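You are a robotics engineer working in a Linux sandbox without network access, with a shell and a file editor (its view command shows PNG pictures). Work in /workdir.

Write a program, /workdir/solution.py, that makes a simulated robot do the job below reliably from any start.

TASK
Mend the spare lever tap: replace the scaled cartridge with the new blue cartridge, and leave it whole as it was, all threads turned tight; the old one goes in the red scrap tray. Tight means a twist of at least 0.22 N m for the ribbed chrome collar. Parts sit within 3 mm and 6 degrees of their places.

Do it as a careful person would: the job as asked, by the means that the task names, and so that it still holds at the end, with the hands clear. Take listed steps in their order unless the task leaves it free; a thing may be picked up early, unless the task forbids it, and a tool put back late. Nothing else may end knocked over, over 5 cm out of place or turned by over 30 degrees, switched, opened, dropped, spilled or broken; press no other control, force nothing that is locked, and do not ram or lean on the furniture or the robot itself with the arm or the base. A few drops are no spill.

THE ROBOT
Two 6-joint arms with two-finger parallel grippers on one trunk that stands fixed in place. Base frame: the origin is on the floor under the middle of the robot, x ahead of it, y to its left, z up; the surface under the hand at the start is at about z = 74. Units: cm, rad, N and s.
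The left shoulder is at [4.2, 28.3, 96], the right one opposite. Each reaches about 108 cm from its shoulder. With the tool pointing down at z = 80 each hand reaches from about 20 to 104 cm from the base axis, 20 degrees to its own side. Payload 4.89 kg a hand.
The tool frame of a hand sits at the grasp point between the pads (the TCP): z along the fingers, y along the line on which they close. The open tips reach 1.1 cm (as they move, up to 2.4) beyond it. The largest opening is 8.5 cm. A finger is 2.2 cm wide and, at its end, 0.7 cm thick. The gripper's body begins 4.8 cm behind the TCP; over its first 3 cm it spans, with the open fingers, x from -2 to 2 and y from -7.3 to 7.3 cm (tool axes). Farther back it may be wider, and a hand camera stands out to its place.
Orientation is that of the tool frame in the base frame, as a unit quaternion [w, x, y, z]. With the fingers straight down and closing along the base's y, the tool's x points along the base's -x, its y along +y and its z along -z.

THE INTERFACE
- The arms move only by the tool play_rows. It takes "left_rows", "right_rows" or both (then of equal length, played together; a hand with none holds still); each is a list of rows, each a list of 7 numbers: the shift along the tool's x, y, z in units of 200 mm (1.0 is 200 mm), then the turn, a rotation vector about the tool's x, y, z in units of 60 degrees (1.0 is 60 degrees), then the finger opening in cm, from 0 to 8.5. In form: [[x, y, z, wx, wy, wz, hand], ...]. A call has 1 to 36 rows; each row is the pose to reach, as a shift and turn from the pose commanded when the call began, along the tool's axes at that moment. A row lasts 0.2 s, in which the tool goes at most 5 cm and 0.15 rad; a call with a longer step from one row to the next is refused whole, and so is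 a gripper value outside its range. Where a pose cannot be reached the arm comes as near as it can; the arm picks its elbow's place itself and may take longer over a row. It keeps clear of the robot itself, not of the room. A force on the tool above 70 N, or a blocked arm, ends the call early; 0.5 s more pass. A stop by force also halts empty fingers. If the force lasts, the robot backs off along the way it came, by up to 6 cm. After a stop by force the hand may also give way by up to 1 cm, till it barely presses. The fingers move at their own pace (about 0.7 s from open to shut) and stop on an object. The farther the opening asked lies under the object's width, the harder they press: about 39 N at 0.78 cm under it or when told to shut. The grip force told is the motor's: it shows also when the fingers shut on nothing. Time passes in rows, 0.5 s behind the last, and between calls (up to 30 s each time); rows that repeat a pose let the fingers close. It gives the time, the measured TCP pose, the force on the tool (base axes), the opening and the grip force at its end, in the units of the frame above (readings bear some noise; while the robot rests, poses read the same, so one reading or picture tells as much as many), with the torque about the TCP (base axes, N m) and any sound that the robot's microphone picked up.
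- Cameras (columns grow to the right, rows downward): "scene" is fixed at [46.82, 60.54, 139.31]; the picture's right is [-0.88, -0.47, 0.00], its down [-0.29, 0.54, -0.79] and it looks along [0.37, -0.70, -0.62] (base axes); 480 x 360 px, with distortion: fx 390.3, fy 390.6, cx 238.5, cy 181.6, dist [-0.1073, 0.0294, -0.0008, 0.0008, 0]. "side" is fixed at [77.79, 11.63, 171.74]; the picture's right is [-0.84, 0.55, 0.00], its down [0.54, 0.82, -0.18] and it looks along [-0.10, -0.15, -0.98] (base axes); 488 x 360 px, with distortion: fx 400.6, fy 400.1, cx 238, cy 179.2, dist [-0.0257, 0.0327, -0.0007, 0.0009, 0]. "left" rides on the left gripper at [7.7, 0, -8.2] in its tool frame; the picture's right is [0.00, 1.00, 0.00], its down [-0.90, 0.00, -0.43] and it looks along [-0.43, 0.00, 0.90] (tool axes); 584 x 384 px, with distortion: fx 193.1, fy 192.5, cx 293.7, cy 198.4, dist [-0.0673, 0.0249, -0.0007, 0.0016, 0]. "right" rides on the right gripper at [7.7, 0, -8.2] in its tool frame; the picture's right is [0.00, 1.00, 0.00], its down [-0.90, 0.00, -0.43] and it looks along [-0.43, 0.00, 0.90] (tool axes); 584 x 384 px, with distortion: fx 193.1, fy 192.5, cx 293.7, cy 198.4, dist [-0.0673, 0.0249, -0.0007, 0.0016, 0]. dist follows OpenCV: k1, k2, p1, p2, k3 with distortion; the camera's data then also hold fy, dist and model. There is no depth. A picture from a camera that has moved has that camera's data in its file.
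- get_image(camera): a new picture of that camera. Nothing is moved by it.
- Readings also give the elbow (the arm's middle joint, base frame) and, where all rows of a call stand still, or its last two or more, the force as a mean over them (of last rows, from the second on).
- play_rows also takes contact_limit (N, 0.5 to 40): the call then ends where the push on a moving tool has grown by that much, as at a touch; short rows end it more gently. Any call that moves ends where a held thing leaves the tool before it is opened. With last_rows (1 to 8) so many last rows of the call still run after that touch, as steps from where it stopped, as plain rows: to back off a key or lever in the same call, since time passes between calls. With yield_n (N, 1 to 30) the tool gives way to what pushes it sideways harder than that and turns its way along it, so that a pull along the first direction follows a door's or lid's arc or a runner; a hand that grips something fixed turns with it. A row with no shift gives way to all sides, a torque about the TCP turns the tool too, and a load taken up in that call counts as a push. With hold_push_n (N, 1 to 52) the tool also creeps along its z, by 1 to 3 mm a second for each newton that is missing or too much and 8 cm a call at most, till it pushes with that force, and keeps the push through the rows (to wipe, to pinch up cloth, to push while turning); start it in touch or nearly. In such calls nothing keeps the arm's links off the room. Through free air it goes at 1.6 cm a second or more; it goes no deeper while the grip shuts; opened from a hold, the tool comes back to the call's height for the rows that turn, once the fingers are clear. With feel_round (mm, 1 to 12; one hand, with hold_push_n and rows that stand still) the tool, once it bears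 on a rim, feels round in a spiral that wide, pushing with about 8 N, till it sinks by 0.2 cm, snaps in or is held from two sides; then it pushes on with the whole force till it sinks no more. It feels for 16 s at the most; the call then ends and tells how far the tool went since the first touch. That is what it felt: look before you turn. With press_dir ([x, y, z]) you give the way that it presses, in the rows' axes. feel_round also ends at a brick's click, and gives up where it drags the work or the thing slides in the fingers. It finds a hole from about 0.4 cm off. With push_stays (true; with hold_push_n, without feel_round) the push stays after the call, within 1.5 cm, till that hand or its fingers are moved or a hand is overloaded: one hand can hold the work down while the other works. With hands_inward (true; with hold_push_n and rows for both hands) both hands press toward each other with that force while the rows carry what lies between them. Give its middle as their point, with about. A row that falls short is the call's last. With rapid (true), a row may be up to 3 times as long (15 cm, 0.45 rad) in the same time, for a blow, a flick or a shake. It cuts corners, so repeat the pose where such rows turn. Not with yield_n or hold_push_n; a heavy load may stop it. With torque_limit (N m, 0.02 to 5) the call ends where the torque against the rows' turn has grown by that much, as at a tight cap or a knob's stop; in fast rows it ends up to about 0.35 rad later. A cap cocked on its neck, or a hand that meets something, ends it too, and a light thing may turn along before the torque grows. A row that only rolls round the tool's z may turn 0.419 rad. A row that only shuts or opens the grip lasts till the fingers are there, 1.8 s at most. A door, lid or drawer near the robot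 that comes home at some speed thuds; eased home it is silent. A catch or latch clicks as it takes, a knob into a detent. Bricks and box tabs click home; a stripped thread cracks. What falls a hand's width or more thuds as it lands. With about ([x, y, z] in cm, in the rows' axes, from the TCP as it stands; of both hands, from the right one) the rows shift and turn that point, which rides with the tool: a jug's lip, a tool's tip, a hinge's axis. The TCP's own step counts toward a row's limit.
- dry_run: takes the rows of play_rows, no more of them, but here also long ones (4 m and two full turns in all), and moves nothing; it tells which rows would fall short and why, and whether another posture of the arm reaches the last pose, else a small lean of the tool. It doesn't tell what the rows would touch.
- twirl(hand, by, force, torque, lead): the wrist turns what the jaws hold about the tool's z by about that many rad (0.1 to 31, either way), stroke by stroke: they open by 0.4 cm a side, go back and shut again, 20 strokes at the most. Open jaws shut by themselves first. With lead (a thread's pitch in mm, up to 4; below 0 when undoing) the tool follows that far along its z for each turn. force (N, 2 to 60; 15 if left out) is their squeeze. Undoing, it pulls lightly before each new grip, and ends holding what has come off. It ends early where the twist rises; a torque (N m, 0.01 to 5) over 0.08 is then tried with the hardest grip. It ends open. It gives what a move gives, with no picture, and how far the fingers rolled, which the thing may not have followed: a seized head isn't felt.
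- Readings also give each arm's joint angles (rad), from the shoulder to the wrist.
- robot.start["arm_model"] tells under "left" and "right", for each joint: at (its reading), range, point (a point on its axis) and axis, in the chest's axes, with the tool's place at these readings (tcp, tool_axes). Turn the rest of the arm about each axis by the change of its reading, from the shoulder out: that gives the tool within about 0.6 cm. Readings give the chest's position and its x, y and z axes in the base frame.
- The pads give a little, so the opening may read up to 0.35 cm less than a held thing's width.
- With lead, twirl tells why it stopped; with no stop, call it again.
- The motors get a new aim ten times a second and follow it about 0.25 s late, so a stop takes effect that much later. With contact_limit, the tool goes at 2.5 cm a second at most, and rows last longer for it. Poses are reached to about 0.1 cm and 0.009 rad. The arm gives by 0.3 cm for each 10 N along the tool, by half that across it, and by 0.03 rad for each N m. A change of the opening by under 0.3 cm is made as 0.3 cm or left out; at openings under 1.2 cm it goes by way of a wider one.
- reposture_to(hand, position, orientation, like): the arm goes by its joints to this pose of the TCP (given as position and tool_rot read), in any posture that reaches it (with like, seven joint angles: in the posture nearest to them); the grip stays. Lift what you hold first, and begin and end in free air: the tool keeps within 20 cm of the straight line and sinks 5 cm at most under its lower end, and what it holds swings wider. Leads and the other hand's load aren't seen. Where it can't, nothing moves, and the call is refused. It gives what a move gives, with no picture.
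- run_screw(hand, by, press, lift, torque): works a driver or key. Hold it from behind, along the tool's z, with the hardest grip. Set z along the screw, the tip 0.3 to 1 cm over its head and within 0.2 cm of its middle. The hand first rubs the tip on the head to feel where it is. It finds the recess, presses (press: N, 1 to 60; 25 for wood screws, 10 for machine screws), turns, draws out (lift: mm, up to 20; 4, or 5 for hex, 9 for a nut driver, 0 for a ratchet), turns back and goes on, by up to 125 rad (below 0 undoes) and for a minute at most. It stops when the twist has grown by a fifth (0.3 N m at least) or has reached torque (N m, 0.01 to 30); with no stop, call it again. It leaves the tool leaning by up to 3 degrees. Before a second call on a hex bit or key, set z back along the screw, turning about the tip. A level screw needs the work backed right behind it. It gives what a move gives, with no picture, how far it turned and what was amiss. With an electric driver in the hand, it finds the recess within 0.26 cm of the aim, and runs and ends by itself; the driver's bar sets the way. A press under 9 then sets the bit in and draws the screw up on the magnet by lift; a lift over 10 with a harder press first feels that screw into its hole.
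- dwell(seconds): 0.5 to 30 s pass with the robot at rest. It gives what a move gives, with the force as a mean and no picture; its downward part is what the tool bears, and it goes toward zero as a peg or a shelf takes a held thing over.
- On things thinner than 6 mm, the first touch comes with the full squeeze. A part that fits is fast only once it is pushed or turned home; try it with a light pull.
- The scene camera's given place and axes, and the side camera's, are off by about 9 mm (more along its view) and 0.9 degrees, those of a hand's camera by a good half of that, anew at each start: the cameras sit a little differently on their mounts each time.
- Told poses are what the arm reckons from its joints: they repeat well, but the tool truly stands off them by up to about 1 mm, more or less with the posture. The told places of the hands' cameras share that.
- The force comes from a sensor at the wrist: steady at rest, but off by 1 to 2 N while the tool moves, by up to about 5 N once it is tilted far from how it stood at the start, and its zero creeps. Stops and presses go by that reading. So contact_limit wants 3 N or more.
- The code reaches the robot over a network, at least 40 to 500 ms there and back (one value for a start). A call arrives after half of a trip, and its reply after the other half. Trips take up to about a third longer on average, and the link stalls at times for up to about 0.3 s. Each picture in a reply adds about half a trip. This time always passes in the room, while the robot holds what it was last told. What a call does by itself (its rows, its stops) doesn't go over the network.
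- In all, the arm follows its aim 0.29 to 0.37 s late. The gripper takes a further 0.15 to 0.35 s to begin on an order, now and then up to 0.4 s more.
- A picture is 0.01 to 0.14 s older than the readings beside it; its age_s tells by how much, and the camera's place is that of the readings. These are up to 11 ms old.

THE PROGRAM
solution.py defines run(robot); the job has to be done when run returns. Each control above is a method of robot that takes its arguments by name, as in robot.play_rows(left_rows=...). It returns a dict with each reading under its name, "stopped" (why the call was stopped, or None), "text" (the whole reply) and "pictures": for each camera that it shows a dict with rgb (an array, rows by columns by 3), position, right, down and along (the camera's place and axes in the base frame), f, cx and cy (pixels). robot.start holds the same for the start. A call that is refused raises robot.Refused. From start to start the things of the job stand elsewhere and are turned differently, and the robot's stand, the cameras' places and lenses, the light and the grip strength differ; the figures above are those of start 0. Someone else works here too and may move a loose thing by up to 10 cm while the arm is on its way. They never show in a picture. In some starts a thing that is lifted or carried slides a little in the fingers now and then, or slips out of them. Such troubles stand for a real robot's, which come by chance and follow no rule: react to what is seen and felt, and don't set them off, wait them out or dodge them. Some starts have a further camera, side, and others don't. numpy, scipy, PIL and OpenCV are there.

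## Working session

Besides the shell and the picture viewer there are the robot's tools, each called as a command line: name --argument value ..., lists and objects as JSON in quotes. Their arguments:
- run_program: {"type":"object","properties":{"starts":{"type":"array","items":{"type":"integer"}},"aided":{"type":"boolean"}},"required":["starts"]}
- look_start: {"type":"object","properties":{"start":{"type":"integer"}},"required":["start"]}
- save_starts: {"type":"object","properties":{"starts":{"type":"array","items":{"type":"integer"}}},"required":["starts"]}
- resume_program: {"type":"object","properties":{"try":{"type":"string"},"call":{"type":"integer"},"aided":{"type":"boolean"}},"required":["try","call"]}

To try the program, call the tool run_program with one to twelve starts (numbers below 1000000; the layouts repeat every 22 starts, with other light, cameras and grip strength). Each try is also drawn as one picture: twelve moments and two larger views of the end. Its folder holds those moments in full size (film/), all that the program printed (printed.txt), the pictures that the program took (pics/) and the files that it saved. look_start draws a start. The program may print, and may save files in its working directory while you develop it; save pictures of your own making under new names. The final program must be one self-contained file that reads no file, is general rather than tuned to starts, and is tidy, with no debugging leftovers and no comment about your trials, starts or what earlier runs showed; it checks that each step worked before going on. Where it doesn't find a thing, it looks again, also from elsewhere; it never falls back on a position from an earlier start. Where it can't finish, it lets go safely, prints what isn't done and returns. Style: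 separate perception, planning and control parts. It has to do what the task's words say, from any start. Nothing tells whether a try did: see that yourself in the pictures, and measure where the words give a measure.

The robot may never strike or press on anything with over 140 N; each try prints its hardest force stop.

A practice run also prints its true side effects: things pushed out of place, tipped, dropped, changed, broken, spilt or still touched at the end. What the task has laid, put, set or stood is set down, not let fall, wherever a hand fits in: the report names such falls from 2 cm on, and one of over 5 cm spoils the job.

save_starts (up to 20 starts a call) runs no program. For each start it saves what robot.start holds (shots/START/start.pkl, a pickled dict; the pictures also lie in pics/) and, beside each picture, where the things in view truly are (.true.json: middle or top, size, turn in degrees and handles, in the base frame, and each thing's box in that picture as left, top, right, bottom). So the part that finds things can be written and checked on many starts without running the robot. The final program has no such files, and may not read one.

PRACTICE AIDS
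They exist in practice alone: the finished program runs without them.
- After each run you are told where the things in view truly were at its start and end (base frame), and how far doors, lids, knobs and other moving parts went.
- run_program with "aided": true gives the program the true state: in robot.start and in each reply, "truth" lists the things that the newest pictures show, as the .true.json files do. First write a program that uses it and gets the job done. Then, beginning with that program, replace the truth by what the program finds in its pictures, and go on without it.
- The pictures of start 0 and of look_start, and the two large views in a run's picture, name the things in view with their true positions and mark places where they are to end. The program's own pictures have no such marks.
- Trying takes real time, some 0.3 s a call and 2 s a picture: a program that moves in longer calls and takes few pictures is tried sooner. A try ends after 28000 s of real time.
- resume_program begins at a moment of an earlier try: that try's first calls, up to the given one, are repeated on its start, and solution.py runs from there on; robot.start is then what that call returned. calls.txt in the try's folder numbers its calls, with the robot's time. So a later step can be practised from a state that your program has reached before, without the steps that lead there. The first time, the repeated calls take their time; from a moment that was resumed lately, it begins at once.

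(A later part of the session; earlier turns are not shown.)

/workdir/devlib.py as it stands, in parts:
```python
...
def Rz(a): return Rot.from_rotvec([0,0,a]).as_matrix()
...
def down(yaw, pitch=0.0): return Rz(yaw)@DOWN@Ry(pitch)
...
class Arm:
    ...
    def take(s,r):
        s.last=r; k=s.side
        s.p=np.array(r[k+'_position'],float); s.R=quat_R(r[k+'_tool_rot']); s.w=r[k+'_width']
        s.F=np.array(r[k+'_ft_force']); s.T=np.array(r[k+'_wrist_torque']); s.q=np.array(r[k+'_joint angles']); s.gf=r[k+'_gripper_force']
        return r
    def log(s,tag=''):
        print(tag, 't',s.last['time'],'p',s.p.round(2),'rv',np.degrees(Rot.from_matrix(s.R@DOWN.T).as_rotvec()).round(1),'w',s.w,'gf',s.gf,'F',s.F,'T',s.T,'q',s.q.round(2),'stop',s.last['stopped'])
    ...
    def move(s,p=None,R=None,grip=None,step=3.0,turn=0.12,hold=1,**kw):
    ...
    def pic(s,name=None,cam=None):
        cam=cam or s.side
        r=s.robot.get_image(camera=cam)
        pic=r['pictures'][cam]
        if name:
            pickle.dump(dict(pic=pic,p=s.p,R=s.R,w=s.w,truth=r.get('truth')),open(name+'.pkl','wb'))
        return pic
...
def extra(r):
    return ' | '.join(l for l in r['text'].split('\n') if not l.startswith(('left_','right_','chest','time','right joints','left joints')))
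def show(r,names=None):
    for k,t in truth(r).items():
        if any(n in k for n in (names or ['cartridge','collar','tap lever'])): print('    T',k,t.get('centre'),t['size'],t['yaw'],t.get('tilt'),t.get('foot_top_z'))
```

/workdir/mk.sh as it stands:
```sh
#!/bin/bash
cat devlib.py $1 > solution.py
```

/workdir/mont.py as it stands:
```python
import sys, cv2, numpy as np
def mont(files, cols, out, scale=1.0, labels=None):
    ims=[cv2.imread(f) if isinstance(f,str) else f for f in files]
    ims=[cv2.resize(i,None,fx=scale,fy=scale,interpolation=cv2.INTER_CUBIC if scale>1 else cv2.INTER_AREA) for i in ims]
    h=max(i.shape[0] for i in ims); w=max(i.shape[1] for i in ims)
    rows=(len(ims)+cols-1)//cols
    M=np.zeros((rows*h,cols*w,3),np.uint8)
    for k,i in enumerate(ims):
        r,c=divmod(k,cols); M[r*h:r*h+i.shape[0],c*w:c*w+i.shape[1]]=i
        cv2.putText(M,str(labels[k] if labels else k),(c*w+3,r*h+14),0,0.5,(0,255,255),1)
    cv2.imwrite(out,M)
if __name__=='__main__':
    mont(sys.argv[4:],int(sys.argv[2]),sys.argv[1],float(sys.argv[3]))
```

```bash
cd /workdir; head -14 runs/004_start0/printed.txt; cat > pk.py <<'E'
import pickle, sys, cv2, numpy as np
from mont import mont
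def load(f): return pickle.load(open(f,'rb'))
def bgr(f,crop=None,rot=True):
    im=load(f)['pic']['rgb'][:,:,::-1]
    if crop: im=im[crop[1]:crop[3],crop[0]:crop[2]]
    return np.ascontiguousarray(im[::-1,::-1] if rot else im)
def gam(im,g=0.7): return (255*(im/255.)**g).astype(np.uint8)
E
python3 -c "
from pk import *
R='runs/004_start0/'
mont([gam(bgr(R+n+'.pkl',(100,0,484,300))) for n in ['leaf8','leaf-8']],2,'v/a.png',2.5)
mont([gam(bgr(R+n+'.pkl',(190,60,400,340))) for n in ['tapside','tapside2','new0','new90','pre','grip']],3,'v/b.png',2.5)
"
```

```text
leaf t 7.4 p [ 89.5    9.02 100.99] rv [ -0.1 -49.9   0. ] w 8.51 gf 0.0 F [-1.3  1.8  0.5] T [-0.23 -0.13 -0.21] q [0.5  1.03 0.   0.76 2.6  1.95 0.34] stop None
leaf t 9.7 p [ 89.49  -6.98 100.98] rv [  0.  -50.1   0.1] w 8.51 gf 0.0 F [-0.8  2.1  0.3] T [-0.24 -0.08 -0.27] q [0.31 0.8  0.   1.21 2.86 1.81 0.2 ] stop None
 t 18.4 p [76.45 -1.99 92.98] rv [ 35.2 -34.9  85. ] w 8.51 gf 0.1 F [-0.2  0.6 -0.9] T [ 0.06 -0.03  0.  ] q [ 0.13  0.74  0.    1.33  2.19  0.79 -1.39] stop None
 t 20.1 p [76.46 -3.   89.98] rv [ 46.8 -46.8  80.9] w 8.51 gf 0.0 F [-1.   1.3 -1.6] T [ 0.14 -0.07 -0.1 ] q [ 0.06  0.81  0.    1.43  2.35  0.52 -1.44] stop None
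 t 29.9 p [ 77.85 -18.79  85.35] rv [ -0.1 -44.7   0.2] w 8.51 gf 0.1 F [-0.7  2.   0.8] T [-0.25 -0.04 -0.22] q [0.17 0.73 0.   1.8  3.3  1.69 0.12] stop None
 t 39.3 p [ 78.81 -19.82  85.5 ] rv [ 35.4 -35.2  85.1] w 8.51 gf 0.0 F [-0.5  0.7 -1.1] T [ 0.09 -0.06 -0.03] q [-0.12  0.78  0.    1.4   2.06  0.79 -1.74] stop None
 t 50.1 p [76.46  1.   88.58] rv [ 0.  -0.1  0.1] w 6.54 gf 0.0 F [0.1 0.1 0.7] T [ 0.01  0.02 -0.01] q [0.39 0.9  0.   0.91 1.82 1.57 0.38] stop None
grip t 52.6 p [76.46  0.96 88.62] rv [ 0.  -0.1  0.1] w 4.14 gf 38.0 F [0.3 0.2 1. ] T [-0.03  0.03 -0.01] q [0.39 0.9  0.   0.91 1.82 1.57 0.38] stop None

pull t 54.3 p [76.46  0.96 88.62] rv [ 0.  -0.1  0.1] w 4.14 gf 38.8 F [ 0.1  0.3 -5. ] T [-0.03  0.03 -0.01] q [0.39 0.9  0.   0.91 1.82 1.57 0.38] stop None

    T chrome tap lever [73.2, 1.0, 87.7] [4.2, 10.9, 3.1] -90.0 0 [86.2, 89.2]
pull t 55.8 p [76.46  0.96 88.62] rv [ 0.  -0.1  0.1] w 4.14 gf 38.8 F [ -0.5  -0.1 -10.6] T [ 0.03  0.02 -0.01] q [0.39 0.9  0.   0.91 1.82 1.57 0.38] stop None
```

View /workdir/v/a.png

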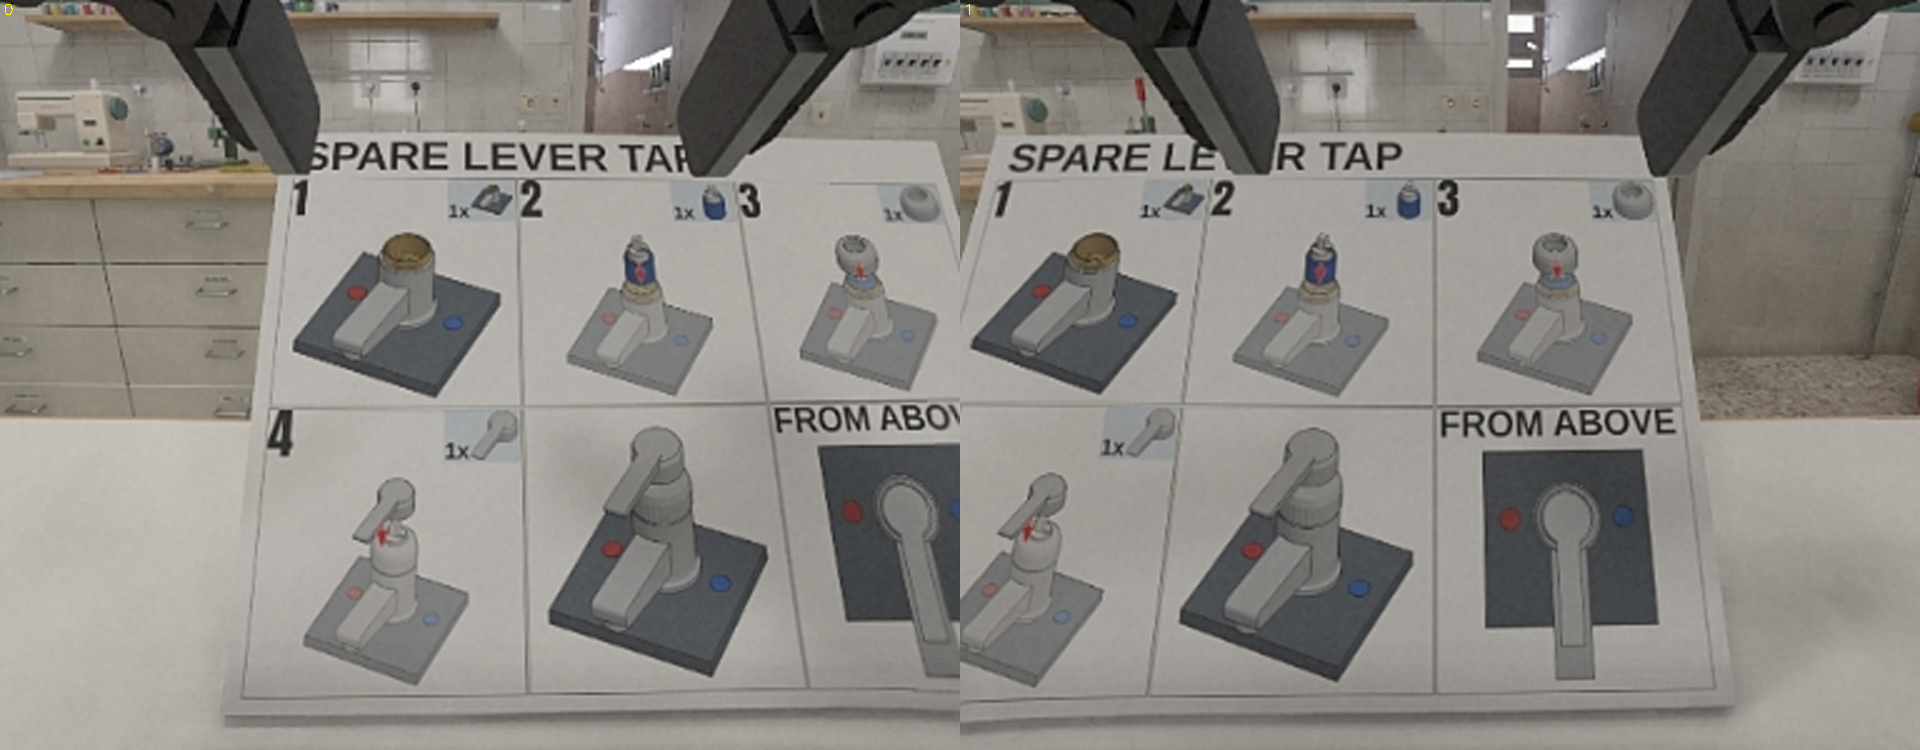

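View /workdir/v/b.png

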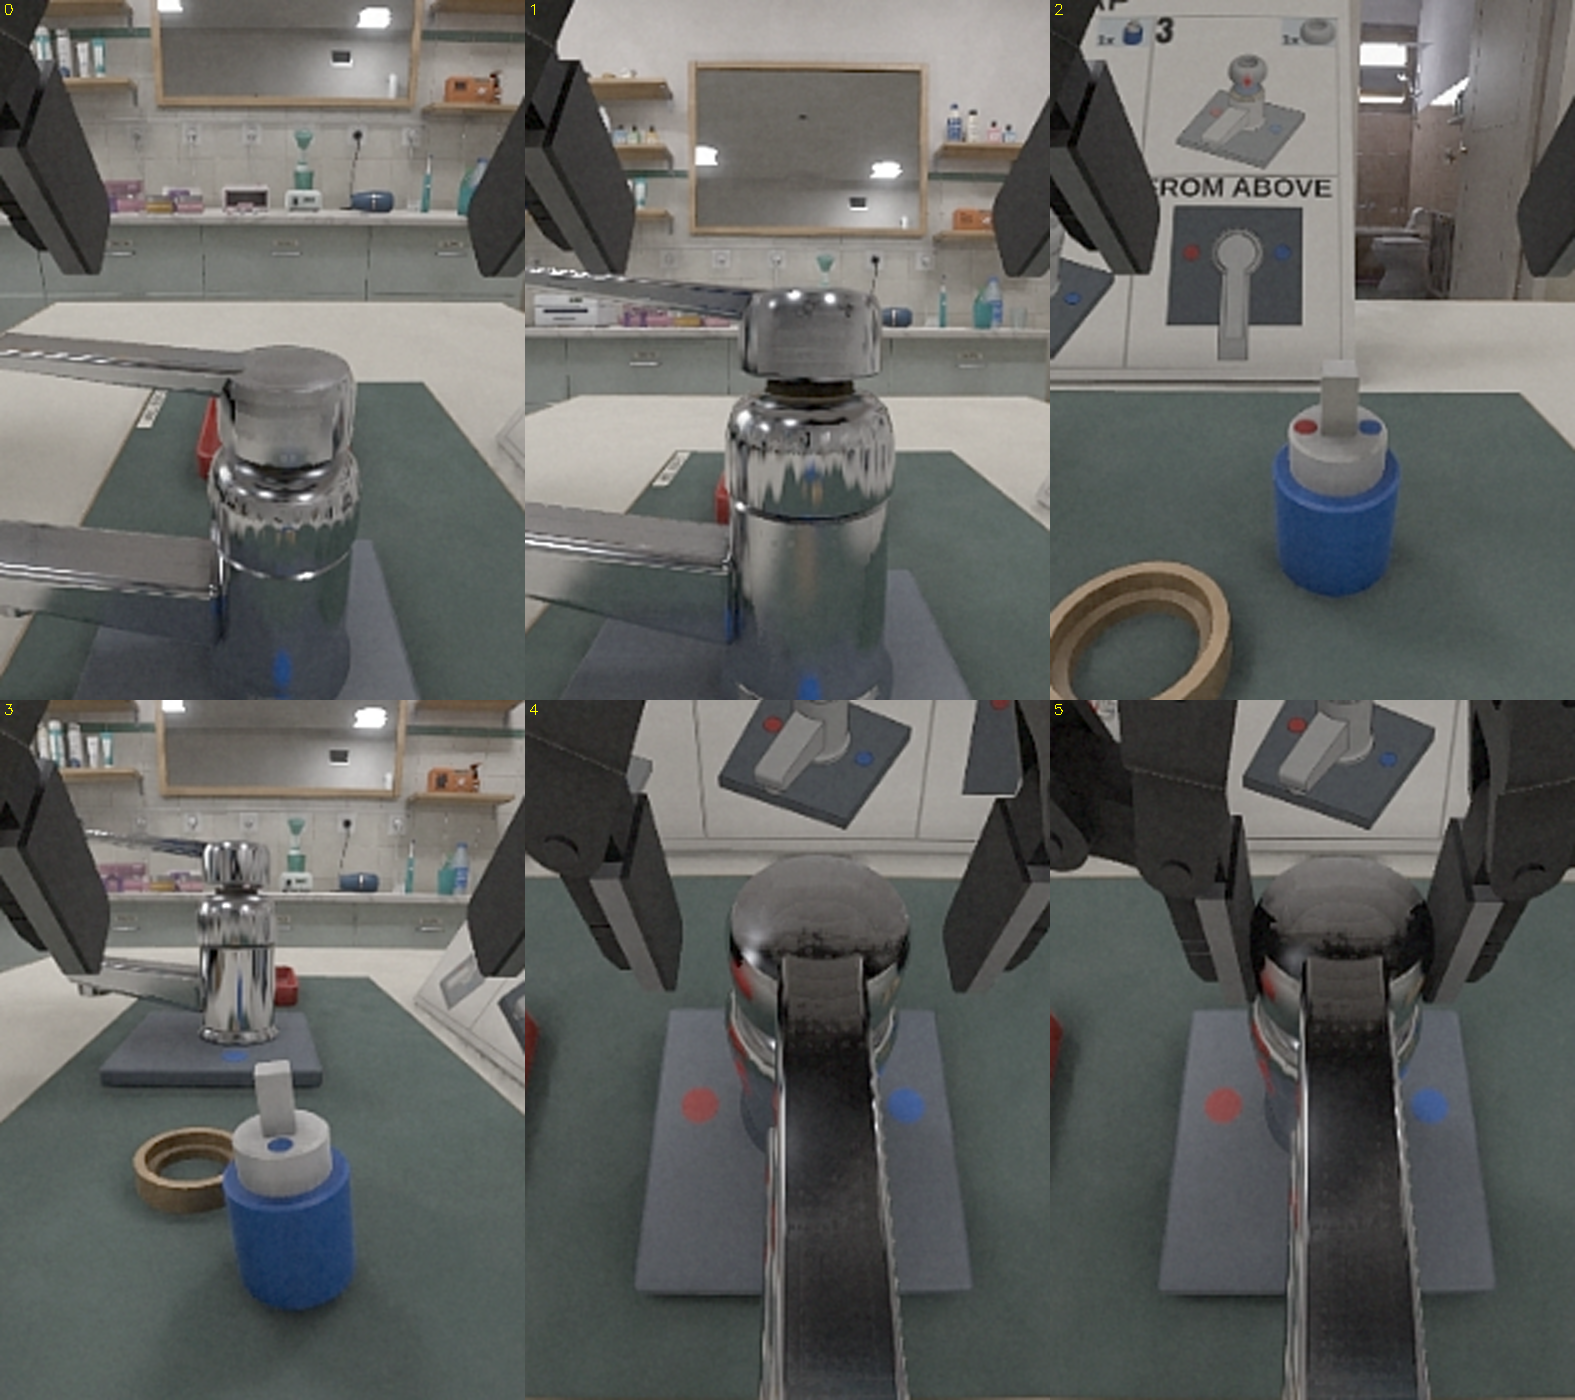

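```bash
cd /workdir; cat > ex3.py <<'E'
def run(robot):
    a=Arm(robot,'right'); a.grip=0
    c=np.array([76.5,1.0,84.1])
    a.move([c[0],c[1],95],down(0))
    a.move([c[0]-1,c[1]-27,95]); a.move([c[0]-1,c[1]-27,80]); 
    r=a.move([c[0]-1,c[1]-27,76],contact_limit=4,step=0.3); a.log('set'); print(extra(r)); show(a.robot.get_image(camera='right'))
    a.move(grip=6.5); a.move(a.cp+[0,0,6]); a.pic('lever'); show(a.robot.get_image(camera='right'))
    a.move([c[0]-1,c[1]-27,95],grip=8.5); a.pic('lever2')
    a.move([c[0],c[1],95]); a.pic('collar0')
    a.move([c[0],c[1],90]); a.pic('collar1')
    a.move([c[0],c[1],85.2],grip=6.5,step=1.5); a.log(); a.pic('collar2')
    r=a.move(grip=0); a.log('grip')
    for k in range(6):
        r=a.move(R=a.cR@Rz(-0.05),hold=3); a.log('turn'); print(extra(r)); show(a.robot.get_image(camera='right'),['collar'])
    for k in range(3):
        r=a.take(robot.twirl(hand='right',by=-6.28,force=30,lead=-1.5)); a.log('twirl'); print(extra(r)); show(a.robot.get_image(camera='right'),['collar'])
        if a.gf>5: break
    a.pic('off')
E
./mk.sh ex3.py; tail -3 runs/004_start0/calls.txt
```

```text
42 72.6 s get_image
43 72.7 s get_image
44 72.9 s get_image
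```

resume_program --try "runs/004_start0" --call 44 --aided true

```text
start 0: the program ran to its end; ended at 231 s after 37 calls; force stops 0; side effects: none; picture: runs/005_start0/film.png
truly, at the start (base frame, cm): new blue cartridge middle [78.9, -18.8, 78.3], turned -91.0 degrees; ribbed chrome collar middle [76.5, 1.0, 84.1], turned -90.0 degrees; chrome tap lever middle [73.2, 1.0, 87.7], turned -90.0 degrees; scrap tray top [76.5, 20.0, 75.5], turned -90.0 degrees; red scrap tray middle [76.5, 20.0, 76.2], turned -90.0 degrees; spare lever tap middle [73.5, 1.0, 79.3], turned -90.0 degrees; lever tap work board middle [78.5, 1.0, 75.1], turned -90.0 degrees
truly, at the end (base frame, cm): new blue cartridge middle [78.9, -18.8, 78.3], turned -91.0 degrees; ribbed chrome collar middle [76.5, 1.0, 84.6], turned -74.0 degrees; chrome tap lever middle [72.2, -26.0, 76.6], turned -90.0 degrees; scaled cartridge middle [76.5, 1.0, 84.4], turned -90.0 degrees; scrap tray top [76.5, 20.0, 75.5], turned -90.0 degrees; spare lever tap middle [73.5, 1.0, 79.3], turned -90.0 degrees; lever tap work board middle [78.5, 1.0, 75.1], turned -90.0 degrees; red scrap tray middle [76.5, 20.0, 76.2], turned -90.0 degrees; lever tap leaflet middle [104.2, 0.3, 87.3], turned -90.0 degrees
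[ 0.    0.06 -0.01] q [0.38 0.94 0.   0.94 1.87 1.57 0.38] stop None
grip t 95.9 p [76.52  0.98 85.28] rv [-0.2  0.2  0.1] w 5.05 gf 38.2 F [ 0.3 -0.3  0.9] T [-0.04  0.02 -0.01] q [0.38 0.93 0.   0.94 1.87 1.57 0.38] stop None
turn t 97.5 p [76.52  0.98 85.28] rv [-0.1  0.2  2.6] w 5.05 gf 38.6 F [ 0.2 -0.5  1.1] T [-0.13  0.    0.  ] q [0.38 0.93 0.   0.94 1.87 1.57 0.34] stop None

    T ribbed chrome collar [76.5, 1.0, 84.1] [5.0, 5.0, 2.8] -88.0 0 [82.7, 85.5]
turn t 99.1 p [76.52  0.98 85.28] rv [-0.1  0.2  5.7] w 5.05 gf 38.7 F [1.1 1.7 0.5] T [-0.03 -0.03  0.07] q [0.38 0.93 0.   0.94 1.87 1.57 0.28] stop None

    T ribbed chrome collar [76.5, 1.0, 84.1] [5.0, 5.0, 2.8] -84.0 0 [82.7, 85.5]
turn t 100.8 p [76.52  0.98 85.28] rv [-0.1  0.2  8.4] w 5.05 gf 38.4 F [1.  0.4 0.9] T [-0.56 -0.01 -0.03] q [0.38 0.93 0.   0.94 1.87 1.57 0.24] stop None

    T ribbed chrome collar [76.5, 1.0, 84.1] [5.0, 5.0, 2.8] -82.0 0 [82.7, 85.5]
turn t 102.5 p [76.52  0.98 85.28] rv [-0.1  0.2 11.3] w 5.05 gf 38.4 F [-0.3 -1.1  0.9] T [ 0.64  0.15 -0.04] q [0.39 0.93 0.   0.94 1.87 1.57 0.19] stop None

    T ribbed chrome collar [76.5, 1.0, 84.1] [5.0, 5.0, 2.8] -79.0 0 [82.7, 85.5]
turn t 104.2 p [76.51  0.98 85.28] rv [-0.1  0.2 14.3] w 5.05 gf 38.2 F [0.4 0.5 0.9] T [-0.49 -0.16  0.02] q [0.39 0.93 0.   0.94 1.87 1.57 0.14] stop None

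    T ribbed chrome collar [76.5, 1.0, 84.1] [5.0, 5.0, 2.8] -76.0 0 [82.7, 85.5]
turn t 105.9 p [76.51  0.98 85.27] rv [-0.1  0.2 17.2] w 5.05 gf 38.6 F [-0.3  2.3  0.5] T [-0.04 -0.08  0.02] q [0.38 0.93 0.   0.94 1.87 1.57 0.08] stop None

    T ribbed chrome collar [76.5, 1.0, 84.1] [5.0, 5.0, 2.8] -73.0 0 [82.7, 85.5]
twirl t 144.5 p [76.49  0.96 85.43] rv [ 1.3  0.5 16.8] w 7.45 gf 0.1 F [0.  0.  0.1] T [0.01 0.   0.  ] q [0.38 0.93 0.   0.95 1.87 1.55 0.09] stop None
fingers rolled: -6.283 | strokes: 4
    T ribbed chrome collar [76.5, 1.0, 84.3] [5.0, 5.0, 2.8] -74.0 0 [82.9, 85.7]
twirl t 187.6 p [76.45  0.91 85.61] rv [ 1.2  0.3 16.8] w 7.45 gf 0.1 F [0.  0.1 0.1] T [ 0.   -0.02 -0.01] q [0.38 0.93 0.   0.95 1.87 1.55 0.08] stop None
fingers rolled: -6.283 | strokes: 4
    T ribbed chrome collar [76.5, 1.0, 84.4] [5.0, 5.0, 2.8] -73.0 0 [83.0, 85.8]
twirl t 230.2 p [76.54  0.97 85.8 ] rv [ 1.   0.5 16.6] w 7.45 gf 0.0 F [ 0.7 -0.1  0.6] T [ 0.03  0.1  -0.01] q [0.38 0.93 0.   0.94 1.86 1.55 0.09] stop None
fingers rolled: -6.283 | strokes: 4
    T ribbed chrome collar [76.5, 1.0, 84.6] [5.0, 5.0, 2.8] -74.0 0 [83.2, 86.0]
```

```bash
cd /workdir; head -22 runs/005_start0/printed.txt | cut -c1-220; tail -3 runs/005_start0/calls.txt; python3 -c "
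from pk import *
R='runs/005_start0/'
mont([gam(bgr(R+n+'.pkl',(190,90,400,340))) for n in ['lever','lever2','collar0','collar1','collar2','off']],3,'v/b.png',2.5)
"
cat > ex4.py <<'E'
def run(robot):
    a=Arm(robot,'right')
    for k in range(8):
        r=a.take(robot.twirl(hand='right',by=-3.14,force=30,lead=-1.5)); a.log('twirl'); print(extra(r)); show(a.robot.get_image(camera='right'),['collar'])
        if a.gf>5: break
    a.pic('off')
    a.cp,a.cR=a.p.copy(),a.R.copy(); a.grip=0
    a.move(a.cp+[0,0,6]); a.log('up'); a.pic('up');show(a.robot.get_image(camera='right'))
E
./mk.sh ex4.py
```

```text
set t 81.7 p [ 75.48 -25.95  77.55] rv [-0.1  0.2  0.1] w 4.14 gf 38.6 F [0.2 0.1 0.5] T [-0.02  0.01  0.  ] q [0.04 0.77 0.   1.48 2.25 1.57 0.04] stop stopped in row 11 (right hand): the force on the tool changed by as
stopped in row 11 (right hand): the force on the tool changed by as much as was asked; the commanded pose now lies on the row's line, as far along as the tool got
    T new blue cartridge [78.9, -18.8, 78.3] [3.5, 3.4, 6.7] -91.0 8 [74.8, 81.9]
    T ribbed chrome collar [76.5, 1.0, 84.1] [5.0, 5.0, 2.8] -90.0 0 [82.7, 85.5]
    T chrome tap lever [72.2, -26.0, 76.6] [4.2, 10.9, 3.1] -90.0 0 [75.1, 78.2]
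    T new blue cartridge [78.9, -18.8, 78.3] [3.5, 3.4, 6.7] -91.0 8 [74.8, 81.9]
    T ribbed chrome collar [76.5, 1.0, 84.1] [5.0, 5.0, 2.8] -90.0 0 [82.7, 85.5]
    T chrome tap lever [72.2, -26.0, 76.6] [4.2, 10.9, 3.1] -90.0 0 [75.1, 78.2]
 t 93.4 p [76.52  1.   85.26] rv [-0.1  0.2  0.1] w 6.54 gf 0.0 F [0.4 0.1 0.7] T [ 0.    0.06 -0.01] q [0.38 0.94 0.   0.94 1.87 1.57 0.38] stop None
grip t 95.9 p [76.52  0.98 85.28] rv [-0.2  0.2  0.1] w 5.05 gf 38.2 F [ 0.3 -0.3  0.9] T [-0.04  0.02 -0.01] q [0.38 0.93 0.   0.94 1.87 1.57 0.38] stop None
turn t 97.5 p [76.52  0.98 85.28] rv [-0.1  0.2  2.6] w 5.05 gf 38.6 F [ 0.2 -0.5  1.1] T [-0.13  0.    0.  ] q [0.38 0.93 0.   0.94 1.87 1.57 0.34] stop None

    T ribbed chrome collar [76.5, 1.0, 84.1] [5.0, 5.0, 2.8] -88.0 0 [82.7, 85.5]
turn t 99.1 p [76.52  0.98 85.28] rv [-0.1  0.2  5.7] w 5.05 gf 38.7 F [1.1 1.7 0.5] T [-0.03 -0.03  0.07] q [0.38 0.93 0.   0.94 1.87 1.57 0.28] stop None

    T ribbed chrome collar [76.5, 1.0, 84.1] [5.0, 5.0, 2.8] -84.0 0 [82.7, 85.5]
turn t 100.8 p [76.52  0.98 85.28] rv [-0.1  0.2  8.4] w 5.05 gf 38.4 F [1.  0.4 0.9] T [-0.56 -0.01 -0.03] q [0.38 0.93 0.   0.94 1.87 1.57 0.24] stop None

    T ribbed chrome collar [76.5, 1.0, 84.1] [5.0, 5.0, 2.8] -82.0 0 [82.7, 85.5]
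turn t 102.5 p [76.52  0.98 85.28] rv [-0.1  0.2 11.3] w 5.05 gf 38.4 F [-0.3 -1.1  0.9] T [ 0.64  0.15 -0.04] q [0.39 0.93 0.   0.94 1.87 1.57 0.19] stop None

    T ribbed chrome collar [76.5, 1.0, 84.1] [5.0, 5.0, 2.8] -79.0 0 [82.7, 85.5]
79 230.2 s twirl
80 230.3 s get_image
81 230.5 s get_image
```

View /workdir/v/b.png

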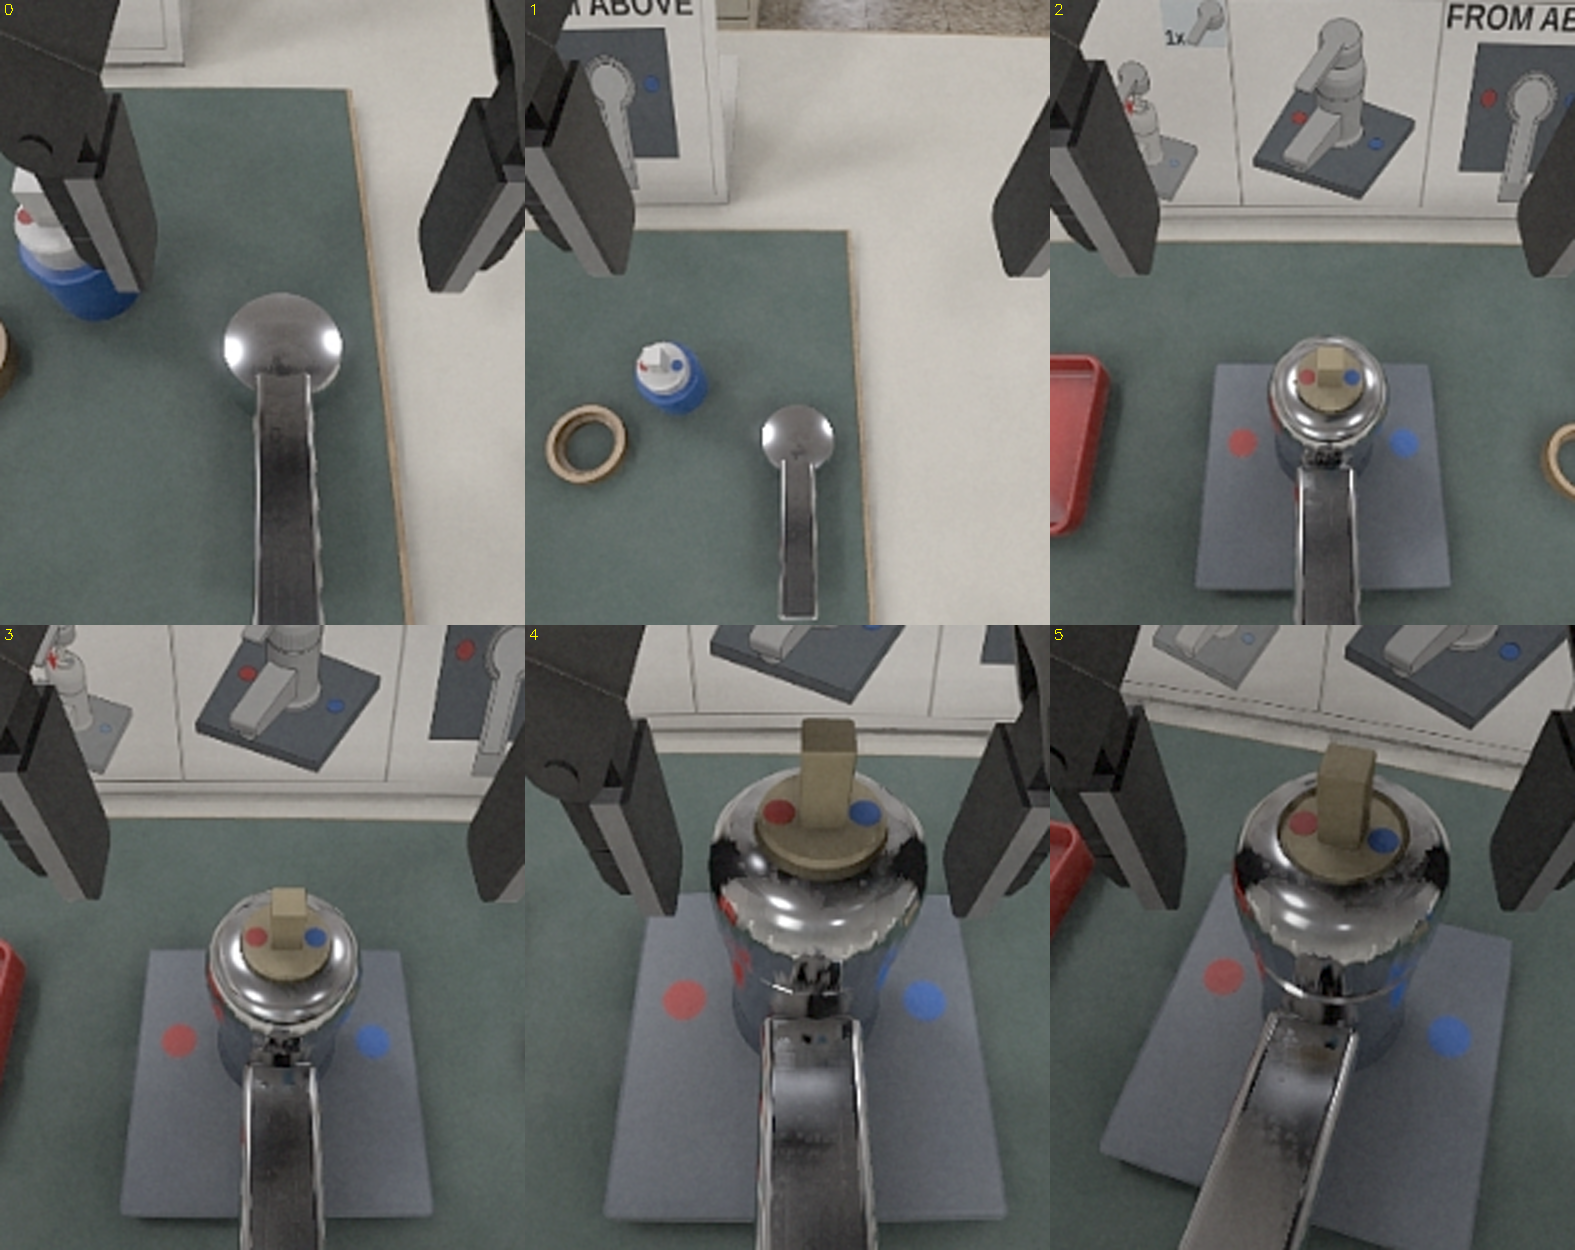

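resume_program --try "runs/005_start0" --call 81 --aided true

```text
start 0: the program ran to its end; ended at 470 s after 20 calls; force stops 0; side effects: none; picture: runs/006_start0/film.png
truly, at the start (base frame, cm): new blue cartridge middle [78.9, -18.8, 78.3], turned -91.0 degrees; ribbed chrome collar middle [76.5, 1.0, 84.1], turned -90.0 degrees; chrome tap lever middle [73.2, 1.0, 87.7], turned -90.0 degrees; scrap tray top [76.5, 20.0, 75.5], turned -90.0 degrees; red scrap tray middle [76.5, 20.0, 76.2], turned -90.0 degrees; spare lever tap middle [73.5, 1.0, 79.3], turned -90.0 degrees; lever tap work board middle [78.5, 1.0, 75.1], turned -90.0 degrees
truly, at the end (base frame, cm): new blue cartridge middle [78.9, -18.8, 78.3], turned -91.0 degrees; ribbed chrome collar middle [76.5, 1.0, 84.6], turned 89.0 degrees; chrome tap lever middle [72.2, -26.0, 76.6], turned -90.0 degrees; scaled cartridge middle [76.5, 1.0, 84.4], turned -89.0 degrees; scrap tray top [76.5, 20.0, 75.5], turned -90.0 degrees; spare lever tap middle [73.5, 1.0, 79.3], turned -89.0 degrees; lever tap work board middle [78.5, 1.0, 75.1], turned -90.0 degrees; red scrap tray middle [76.5, 20.0, 76.2], turned -90.0 degrees; lever tap leaflet middle [104.2, 0.3, 87.3], turned -90.0 degrees
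o hard, or the strokes slip, at about 1.28 N m
    T ribbed chrome collar [76.5, 1.0, 84.6] [5.0, 5.0, 2.8] 85.0 0 [83.2, 86.0]
twirl t 329.8 p [76.48  0.98 86.06] rv [ 1.000e-01 -3.000e-01  1.111e+02] w 7.41 gf 0.1 F [ 0.4 -0.3  0.8] T [0.06 0.03 0.  ] q [ 0.38  0.92  0.    0.94  1.87  1.57 -1.56] stop None
fingers rolled: -3.142 | strokes: 5
    T ribbed chrome collar [76.5, 1.0, 84.6] [5.0, 5.0, 2.8] 89.0 0 [83.2, 86.0]
twirl t 345.4 p [76.54  0.88 86.1 ] rv [ 3.000e-01 -1.000e-01  1.356e+02] w 7.41 gf 0.0 F [0.5 0.3 0.1] T [-0.02  0.05 -0.01] q [ 0.38  0.92  0.    0.94  1.86  1.57 -1.98] stop it turns too hard, or the strokes slip, at about 1.12 N m
fingers rolled: -0.454 | strokes: 2 | stopped: it turns too hard, or the strokes slip, at about 1.12 N m
    T ribbed chrome collar [76.5, 1.0, 84.6] [5.0, 5.0, 2.8] 84.0 0 [83.2, 86.0]
twirl t 375.3 p [76.53  0.94 86.24] rv [7.000e-01 1.000e-01 1.333e+02] w 7.41 gf 0.0 F [0.6 0.4 0.5] T [-0.05  0.07  0.  ] q [ 0.38  0.93  0.    0.93  1.85  1.56 -1.94] stop None
fingers rolled: -3.142 | strokes: 3
    T ribbed chrome collar [76.5, 1.0, 84.6] [5.0, 5.0, 2.8] 89.0 0 [83.2, 86.0]
twirl t 406.2 p [76.47  1.   86.32] rv [  0.7   0.3 132.1] w 7.18 gf 0.0 F [ 0.3 -0.1  0.8] T [0.03 0.03 0.  ] q [ 0.38  0.93  0.    0.92  1.84  1.57 -1.92] stop None
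fingers rolled: -3.142 | strokes: 3
    T ribbed chrome collar [76.5, 1.0, 84.6] [5.0, 5.0, 2.8] 89.0 0 [83.2, 86.0]
twirl t 436.9 p [76.55  0.91 86.42] rv [ 6.000e-01 -1.000e-01  1.328e+02] w 7.33 gf 0.1 F [0.6 0.4 0.6] T [-0.03  0.04  0.01] q [ 0.38  0.92  0.    0.93  1.85  1.56 -1.94] stop None
fingers rolled: -3.142 | strokes: 3
    T ribbed chrome collar [76.5, 1.0, 84.6] [5.0, 5.0, 2.8] 89.0 0 [83.2, 86.0]
twirl t 468.3 p [76.54  0.9  86.53] rv [  0.4   0.3 132.8] w 7.33 gf 0.1 F [0.3 0.  0.5] T [ 0.03  0.04 -0.01] q [ 0.38  0.92  0.    0.92  1.84  1.57 -1.93] stop None
fingers rolled: -3.142 | strokes: 3
    T ribbed chrome collar [76.5, 1.0, 84.6] [5.0, 5.0, 2.8] 89.0 0 [83.2, 86.0]
up t 470.0 p [76.51  0.91 92.56] rv [  0.4   0.4 132.8] w 0.0 gf 30.8 F [ 1.   0.2 -0.1] T [-0.02  0.12 -0.01] q [ 0.38  0.89  0.    0.84  1.72  1.57 -1.93] stop None
    T new blue cartridge [78.9, -18.8, 78.3] [3.5, 3.4, 6.7] -91.0 8 [74.8, 81.9]
    T ribbed chrome collar [76.5, 1.0, 84.6] [5.0, 5.0, 2.8] 89.0 0 [83.2, 86.0]
    T chrome tap lever [72.2, -26.0, 76.6] [4.2, 10.9, 3.1] -90.0 0 [75.1, 78.2]
    T scaled cartridge [76.5, 1.0, 84.4] [3.5, 3.4, 6.7] -89.0 0 [81.1, 87.8]
```

```bash
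cd /workdir; head -12 runs/006_start0/printed.txt | cut -c1-260; cat runs/006_start0/calls.txt | tail -22 | head -8; python3 -c "
from pk import *
R='runs/006_start0/'
mont([gam(bgr(R+n+'.pkl',(190,90,400,340))) for n in ['off','up']],3,'v/b.png',2.5)
"
```

```text
twirl t 273.4 p [76.48  0.98 85.91] rv [ 0.5 -0.1 31.1] w 7.45 gf 0.0 F [ 0.2 -0.2  0.4] T [0.05 0.02 0.  ] q [ 0.38  0.92  0.    0.95  1.87  1.56 -0.16] stop None
fingers rolled: -3.142 | strokes: 5
    T ribbed chrome collar [76.5, 1.0, 84.6] [5.0, 5.0, 2.8] 89.0 0 [83.2, 86.0]
twirl t 288.6 p [76.52  0.94 85.95] rv [ 0.4  0.  49.3] w 7.41 gf 0.1 F [ 0.2 -0.1  0.6] T [ 0.05  0.01 -0.01] q [ 0.38  0.93  0.    0.94  1.86  1.57 -0.48] stop it turns too hard, or the strokes slip, at about 1.28 N m
fingers rolled: -0.314 | strokes: 2 | stopped: it turns too hard, or the strokes slip, at about 1.28 N m
    T ribbed chrome collar [76.5, 1.0, 84.6] [5.0, 5.0, 2.8] 85.0 0 [83.2, 86.0]
twirl t 329.8 p [76.48  0.98 86.06] rv [ 1.000e-01 -3.000e-01  1.111e+02] w 7.41 gf 0.1 F [ 0.4 -0.3  0.8] T [0.06 0.03 0.  ] q [ 0.38  0.92  0.    0.94  1.87  1.57 -1.56] stop None
fingers rolled: -3.142 | strokes: 5
    T ribbed chrome collar [76.5, 1.0, 84.6] [5.0, 5.0, 2.8] 89.0 0 [83.2, 86.0]
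twirl t 345.4 p [76.54  0.88 86.1 ] rv [ 3.000e-01 -1.000e-01  1.356e+02] w 7.41 gf 0.0 F [0.5 0.3 0.1] T [-0.02  0.05 -0.01] q [ 0.38  0.92  0.    0.94  1.86  1.57 -1.98] stop it turns too hard, or the strokes slip, at about 1.12 N m
fingers rolled: -0.454 | strokes: 2 | stopped: it turns too hard, or the strokes slip, at about 1.12 N m
    T ribbed chrome collar [76.5, 1.0, 84.6] [5.0, 5.0, 2.8] 84.0 0 [83.2, 86.0]
80 230.3 s get_image
81 230.5 s get_image
82 273.4 s twirl
83 273.5 s get_image
84 288.6 s twirl
85 288.7 s get_image
86 329.8 s twirl
87 329.9 s get_image
```

View /workdir/v/b.png

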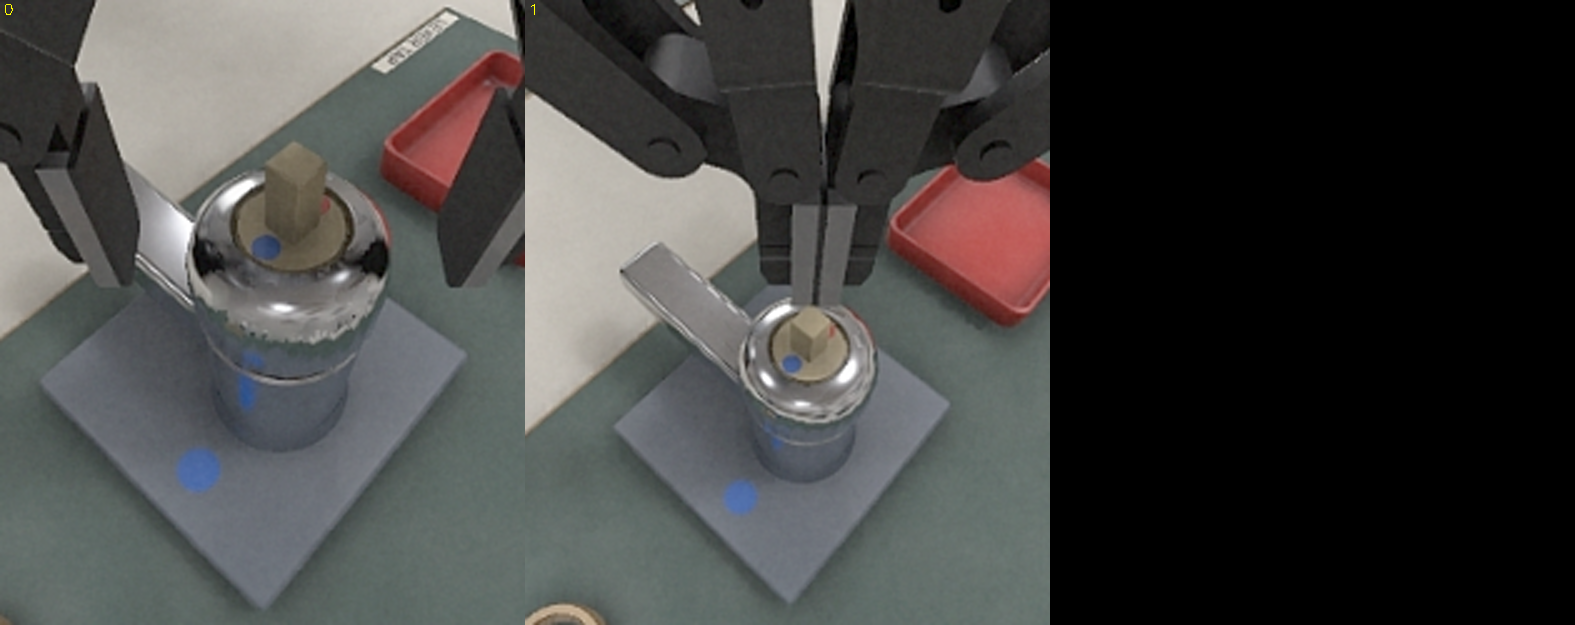

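```bash
cd /workdir; cat > ex4.py <<'E'
def run(robot):
    a=Arm(robot,'right')
    a.move([76.5,1,85.7],down(0),grip=6.5)
    a.move(grip=0); a.log('grip')
    for k in range(8):
        r=a.move(a.cp+[0,0,0.1],hold=3); a.log('pull'); print(extra(r)); show(r,['collar'])
        if a.F[2]<-18: break
    a.pic('off')
E
./mk.sh ex4.py
```

```text
(no output)
```

resume_program --try "runs/005_start0" --call 81 --aided true

```text
start 0: the program ran to its end; ended at 247 s after 11 calls; force stops 0; side effects: monobloc collar is still touched; picture: runs/007_start0/film.png
truly, at the start (base frame, cm): new blue cartridge middle [78.9, -18.8, 78.3], turned -91.0 degrees; ribbed chrome collar middle [76.5, 1.0, 84.1], turned -90.0 degrees; chrome tap lever middle [73.2, 1.0, 87.7], turned -90.0 degrees; scrap tray top [76.5, 20.0, 75.5], turned -90.0 degrees; red scrap tray middle [76.5, 20.0, 76.2], turned -90.0 degrees; spare lever tap middle [73.5, 1.0, 79.3], turned -90.0 degrees; lever tap work board middle [78.5, 1.0, 75.1], turned -90.0 degrees
truly, at the end (base frame, cm): new blue cartridge middle [78.9, -18.8, 78.3], turned -91.0 degrees; ribbed chrome collar middle [76.5, 1.0, 85.3], turned -74.0 degrees; chrome tap lever middle [72.2, -26.0, 76.6], turned -90.0 degrees; scaled cartridge middle [76.5, 1.0, 84.4], turned -90.0 degrees; scrap tray top [76.5, 20.0, 75.5], turned -90.0 degrees; spare lever tap middle [73.5, 1.0, 79.3], turned -90.0 degrees; lever tap work board middle [78.5, 1.0, 75.1], turned -90.0 degrees; red scrap tray middle [76.5, 20.0, 76.2], turned -90.0 degrees; lever tap leaflet middle [104.2, 0.3, 87.3], turned -90.0 degrees
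grip t 234.4 p [76.52  1.   85.77] rv [ 0.  -0.1  0.3] w 4.86 gf 38.9 F [0.3 0.1 0.2] T [ 0.01  0.01 -0.01] q [0.38 0.93 0.   0.94 1.87 1.57 0.38] stop None
pull t 235.9 p [76.52  1.   85.85] rv [ 0.  -0.1  0.3] w 4.86 gf 38.6 F [ 0.3 -0.2  0.2] T [ 0.04  0.02 -0.01] q [0.38 0.93 0.   0.94 1.87 1.57 0.38] stop None

    T ribbed chrome collar [76.5, 1.0, 84.7] [5.0, 5.0, 2.8] -74.0 0 [83.2, 86.1]
pull t 237.5 p [76.52  1.02 85.93] rv [ 0.  -0.1  0.3] w 4.86 gf 39.0 F [-0.1 -0.2 -0.1] T [ 0.02 -0.02  0.  ] q [0.38 0.92 0.   0.94 1.87 1.57 0.38] stop None

    T ribbed chrome collar [76.5, 1.0, 84.7] [5.0, 5.0, 2.8] -74.0 0 [83.3, 86.2]
pull t 239.0 p [76.5   1.   85.99] rv [ 0.  -0.1  0.3] w 4.86 gf 38.2 F [ 0.2 -0.5 -0.1] T [ 0.07  0.02 -0.01] q [0.38 0.92 0.   0.94 1.87 1.57 0.38] stop None

    T ribbed chrome collar [76.5, 1.0, 84.8] [5.0, 5.0, 2.8] -74.0 0 [83.4, 86.3]
pull t 240.5 p [76.52  1.03 86.08] rv [ 0.  -0.1  0.3] w 4.86 gf 38.2 F [ 0.4 -0.2 -0.2] T [0.03 0.03 0.  ] q [0.38 0.92 0.   0.94 1.87 1.57 0.38] stop None

    T ribbed chrome collar [76.5, 1.0, 84.9] [5.0, 5.0, 2.8] -74.0 0 [83.5, 86.3]
pull t 242.0 p [76.52  1.01 86.21] rv [ 0.  -0.1  0.3] w 4.86 gf 38.3 F [ 0.3 -0.2 -0.5] T [ 0.05  0.04 -0.01] q [0.38 0.92 0.   0.94 1.86 1.57 0.38] stop None

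    T ribbed chrome collar [76.5, 1.0, 85.0] [5.0, 5.0, 2.8] -74.0 0 [83.6, 86.5]
pull t 243.6 p [76.52  1.03 86.3 ] rv [ 0.  -0.1  0.3] w 4.86 gf 38.6 F [ 0.2 -0.2 -0.4] T [ 0.05  0.03 -0.01] q [0.38 0.92 0.   0.94 1.86 1.57 0.38] stop None

    T ribbed chrome collar [76.5, 1.0, 85.1] [5.0, 5.0, 2.8] -74.0 0 [83.7, 86.5]
pull t 245.1 p [76.51  1.01 86.43] rv [ 0.  -0.1  0.3] w 4.86 gf 38.9 F [ 0.2 -0.1 -0.7] T [ 0.02  0.02 -0.01] q [0.39 0.92 0.   0.94 1.86 1.57 0.38] stop None

    T ribbed chrome collar [76.5, 1.0, 85.2] [5.0, 5.0, 2.8] -74.0 0 [83.8, 86.7]
pull t 246.6 p [76.53  1.02 86.5 ] rv [ 0.  -0.1  0.3] w 4.86 gf 39.1 F [ 0.3 -0.2 -0.3] T [ 0.05  0.04 -0.02] q [0.39 0.92 0.   0.93 1.86 1.57 0.38] stop None

    T ribbed chrome collar [76.5, 1.0, 85.3] [5.0, 5.0, 2.8] -74.0 0 [83.9, 86.7]
```

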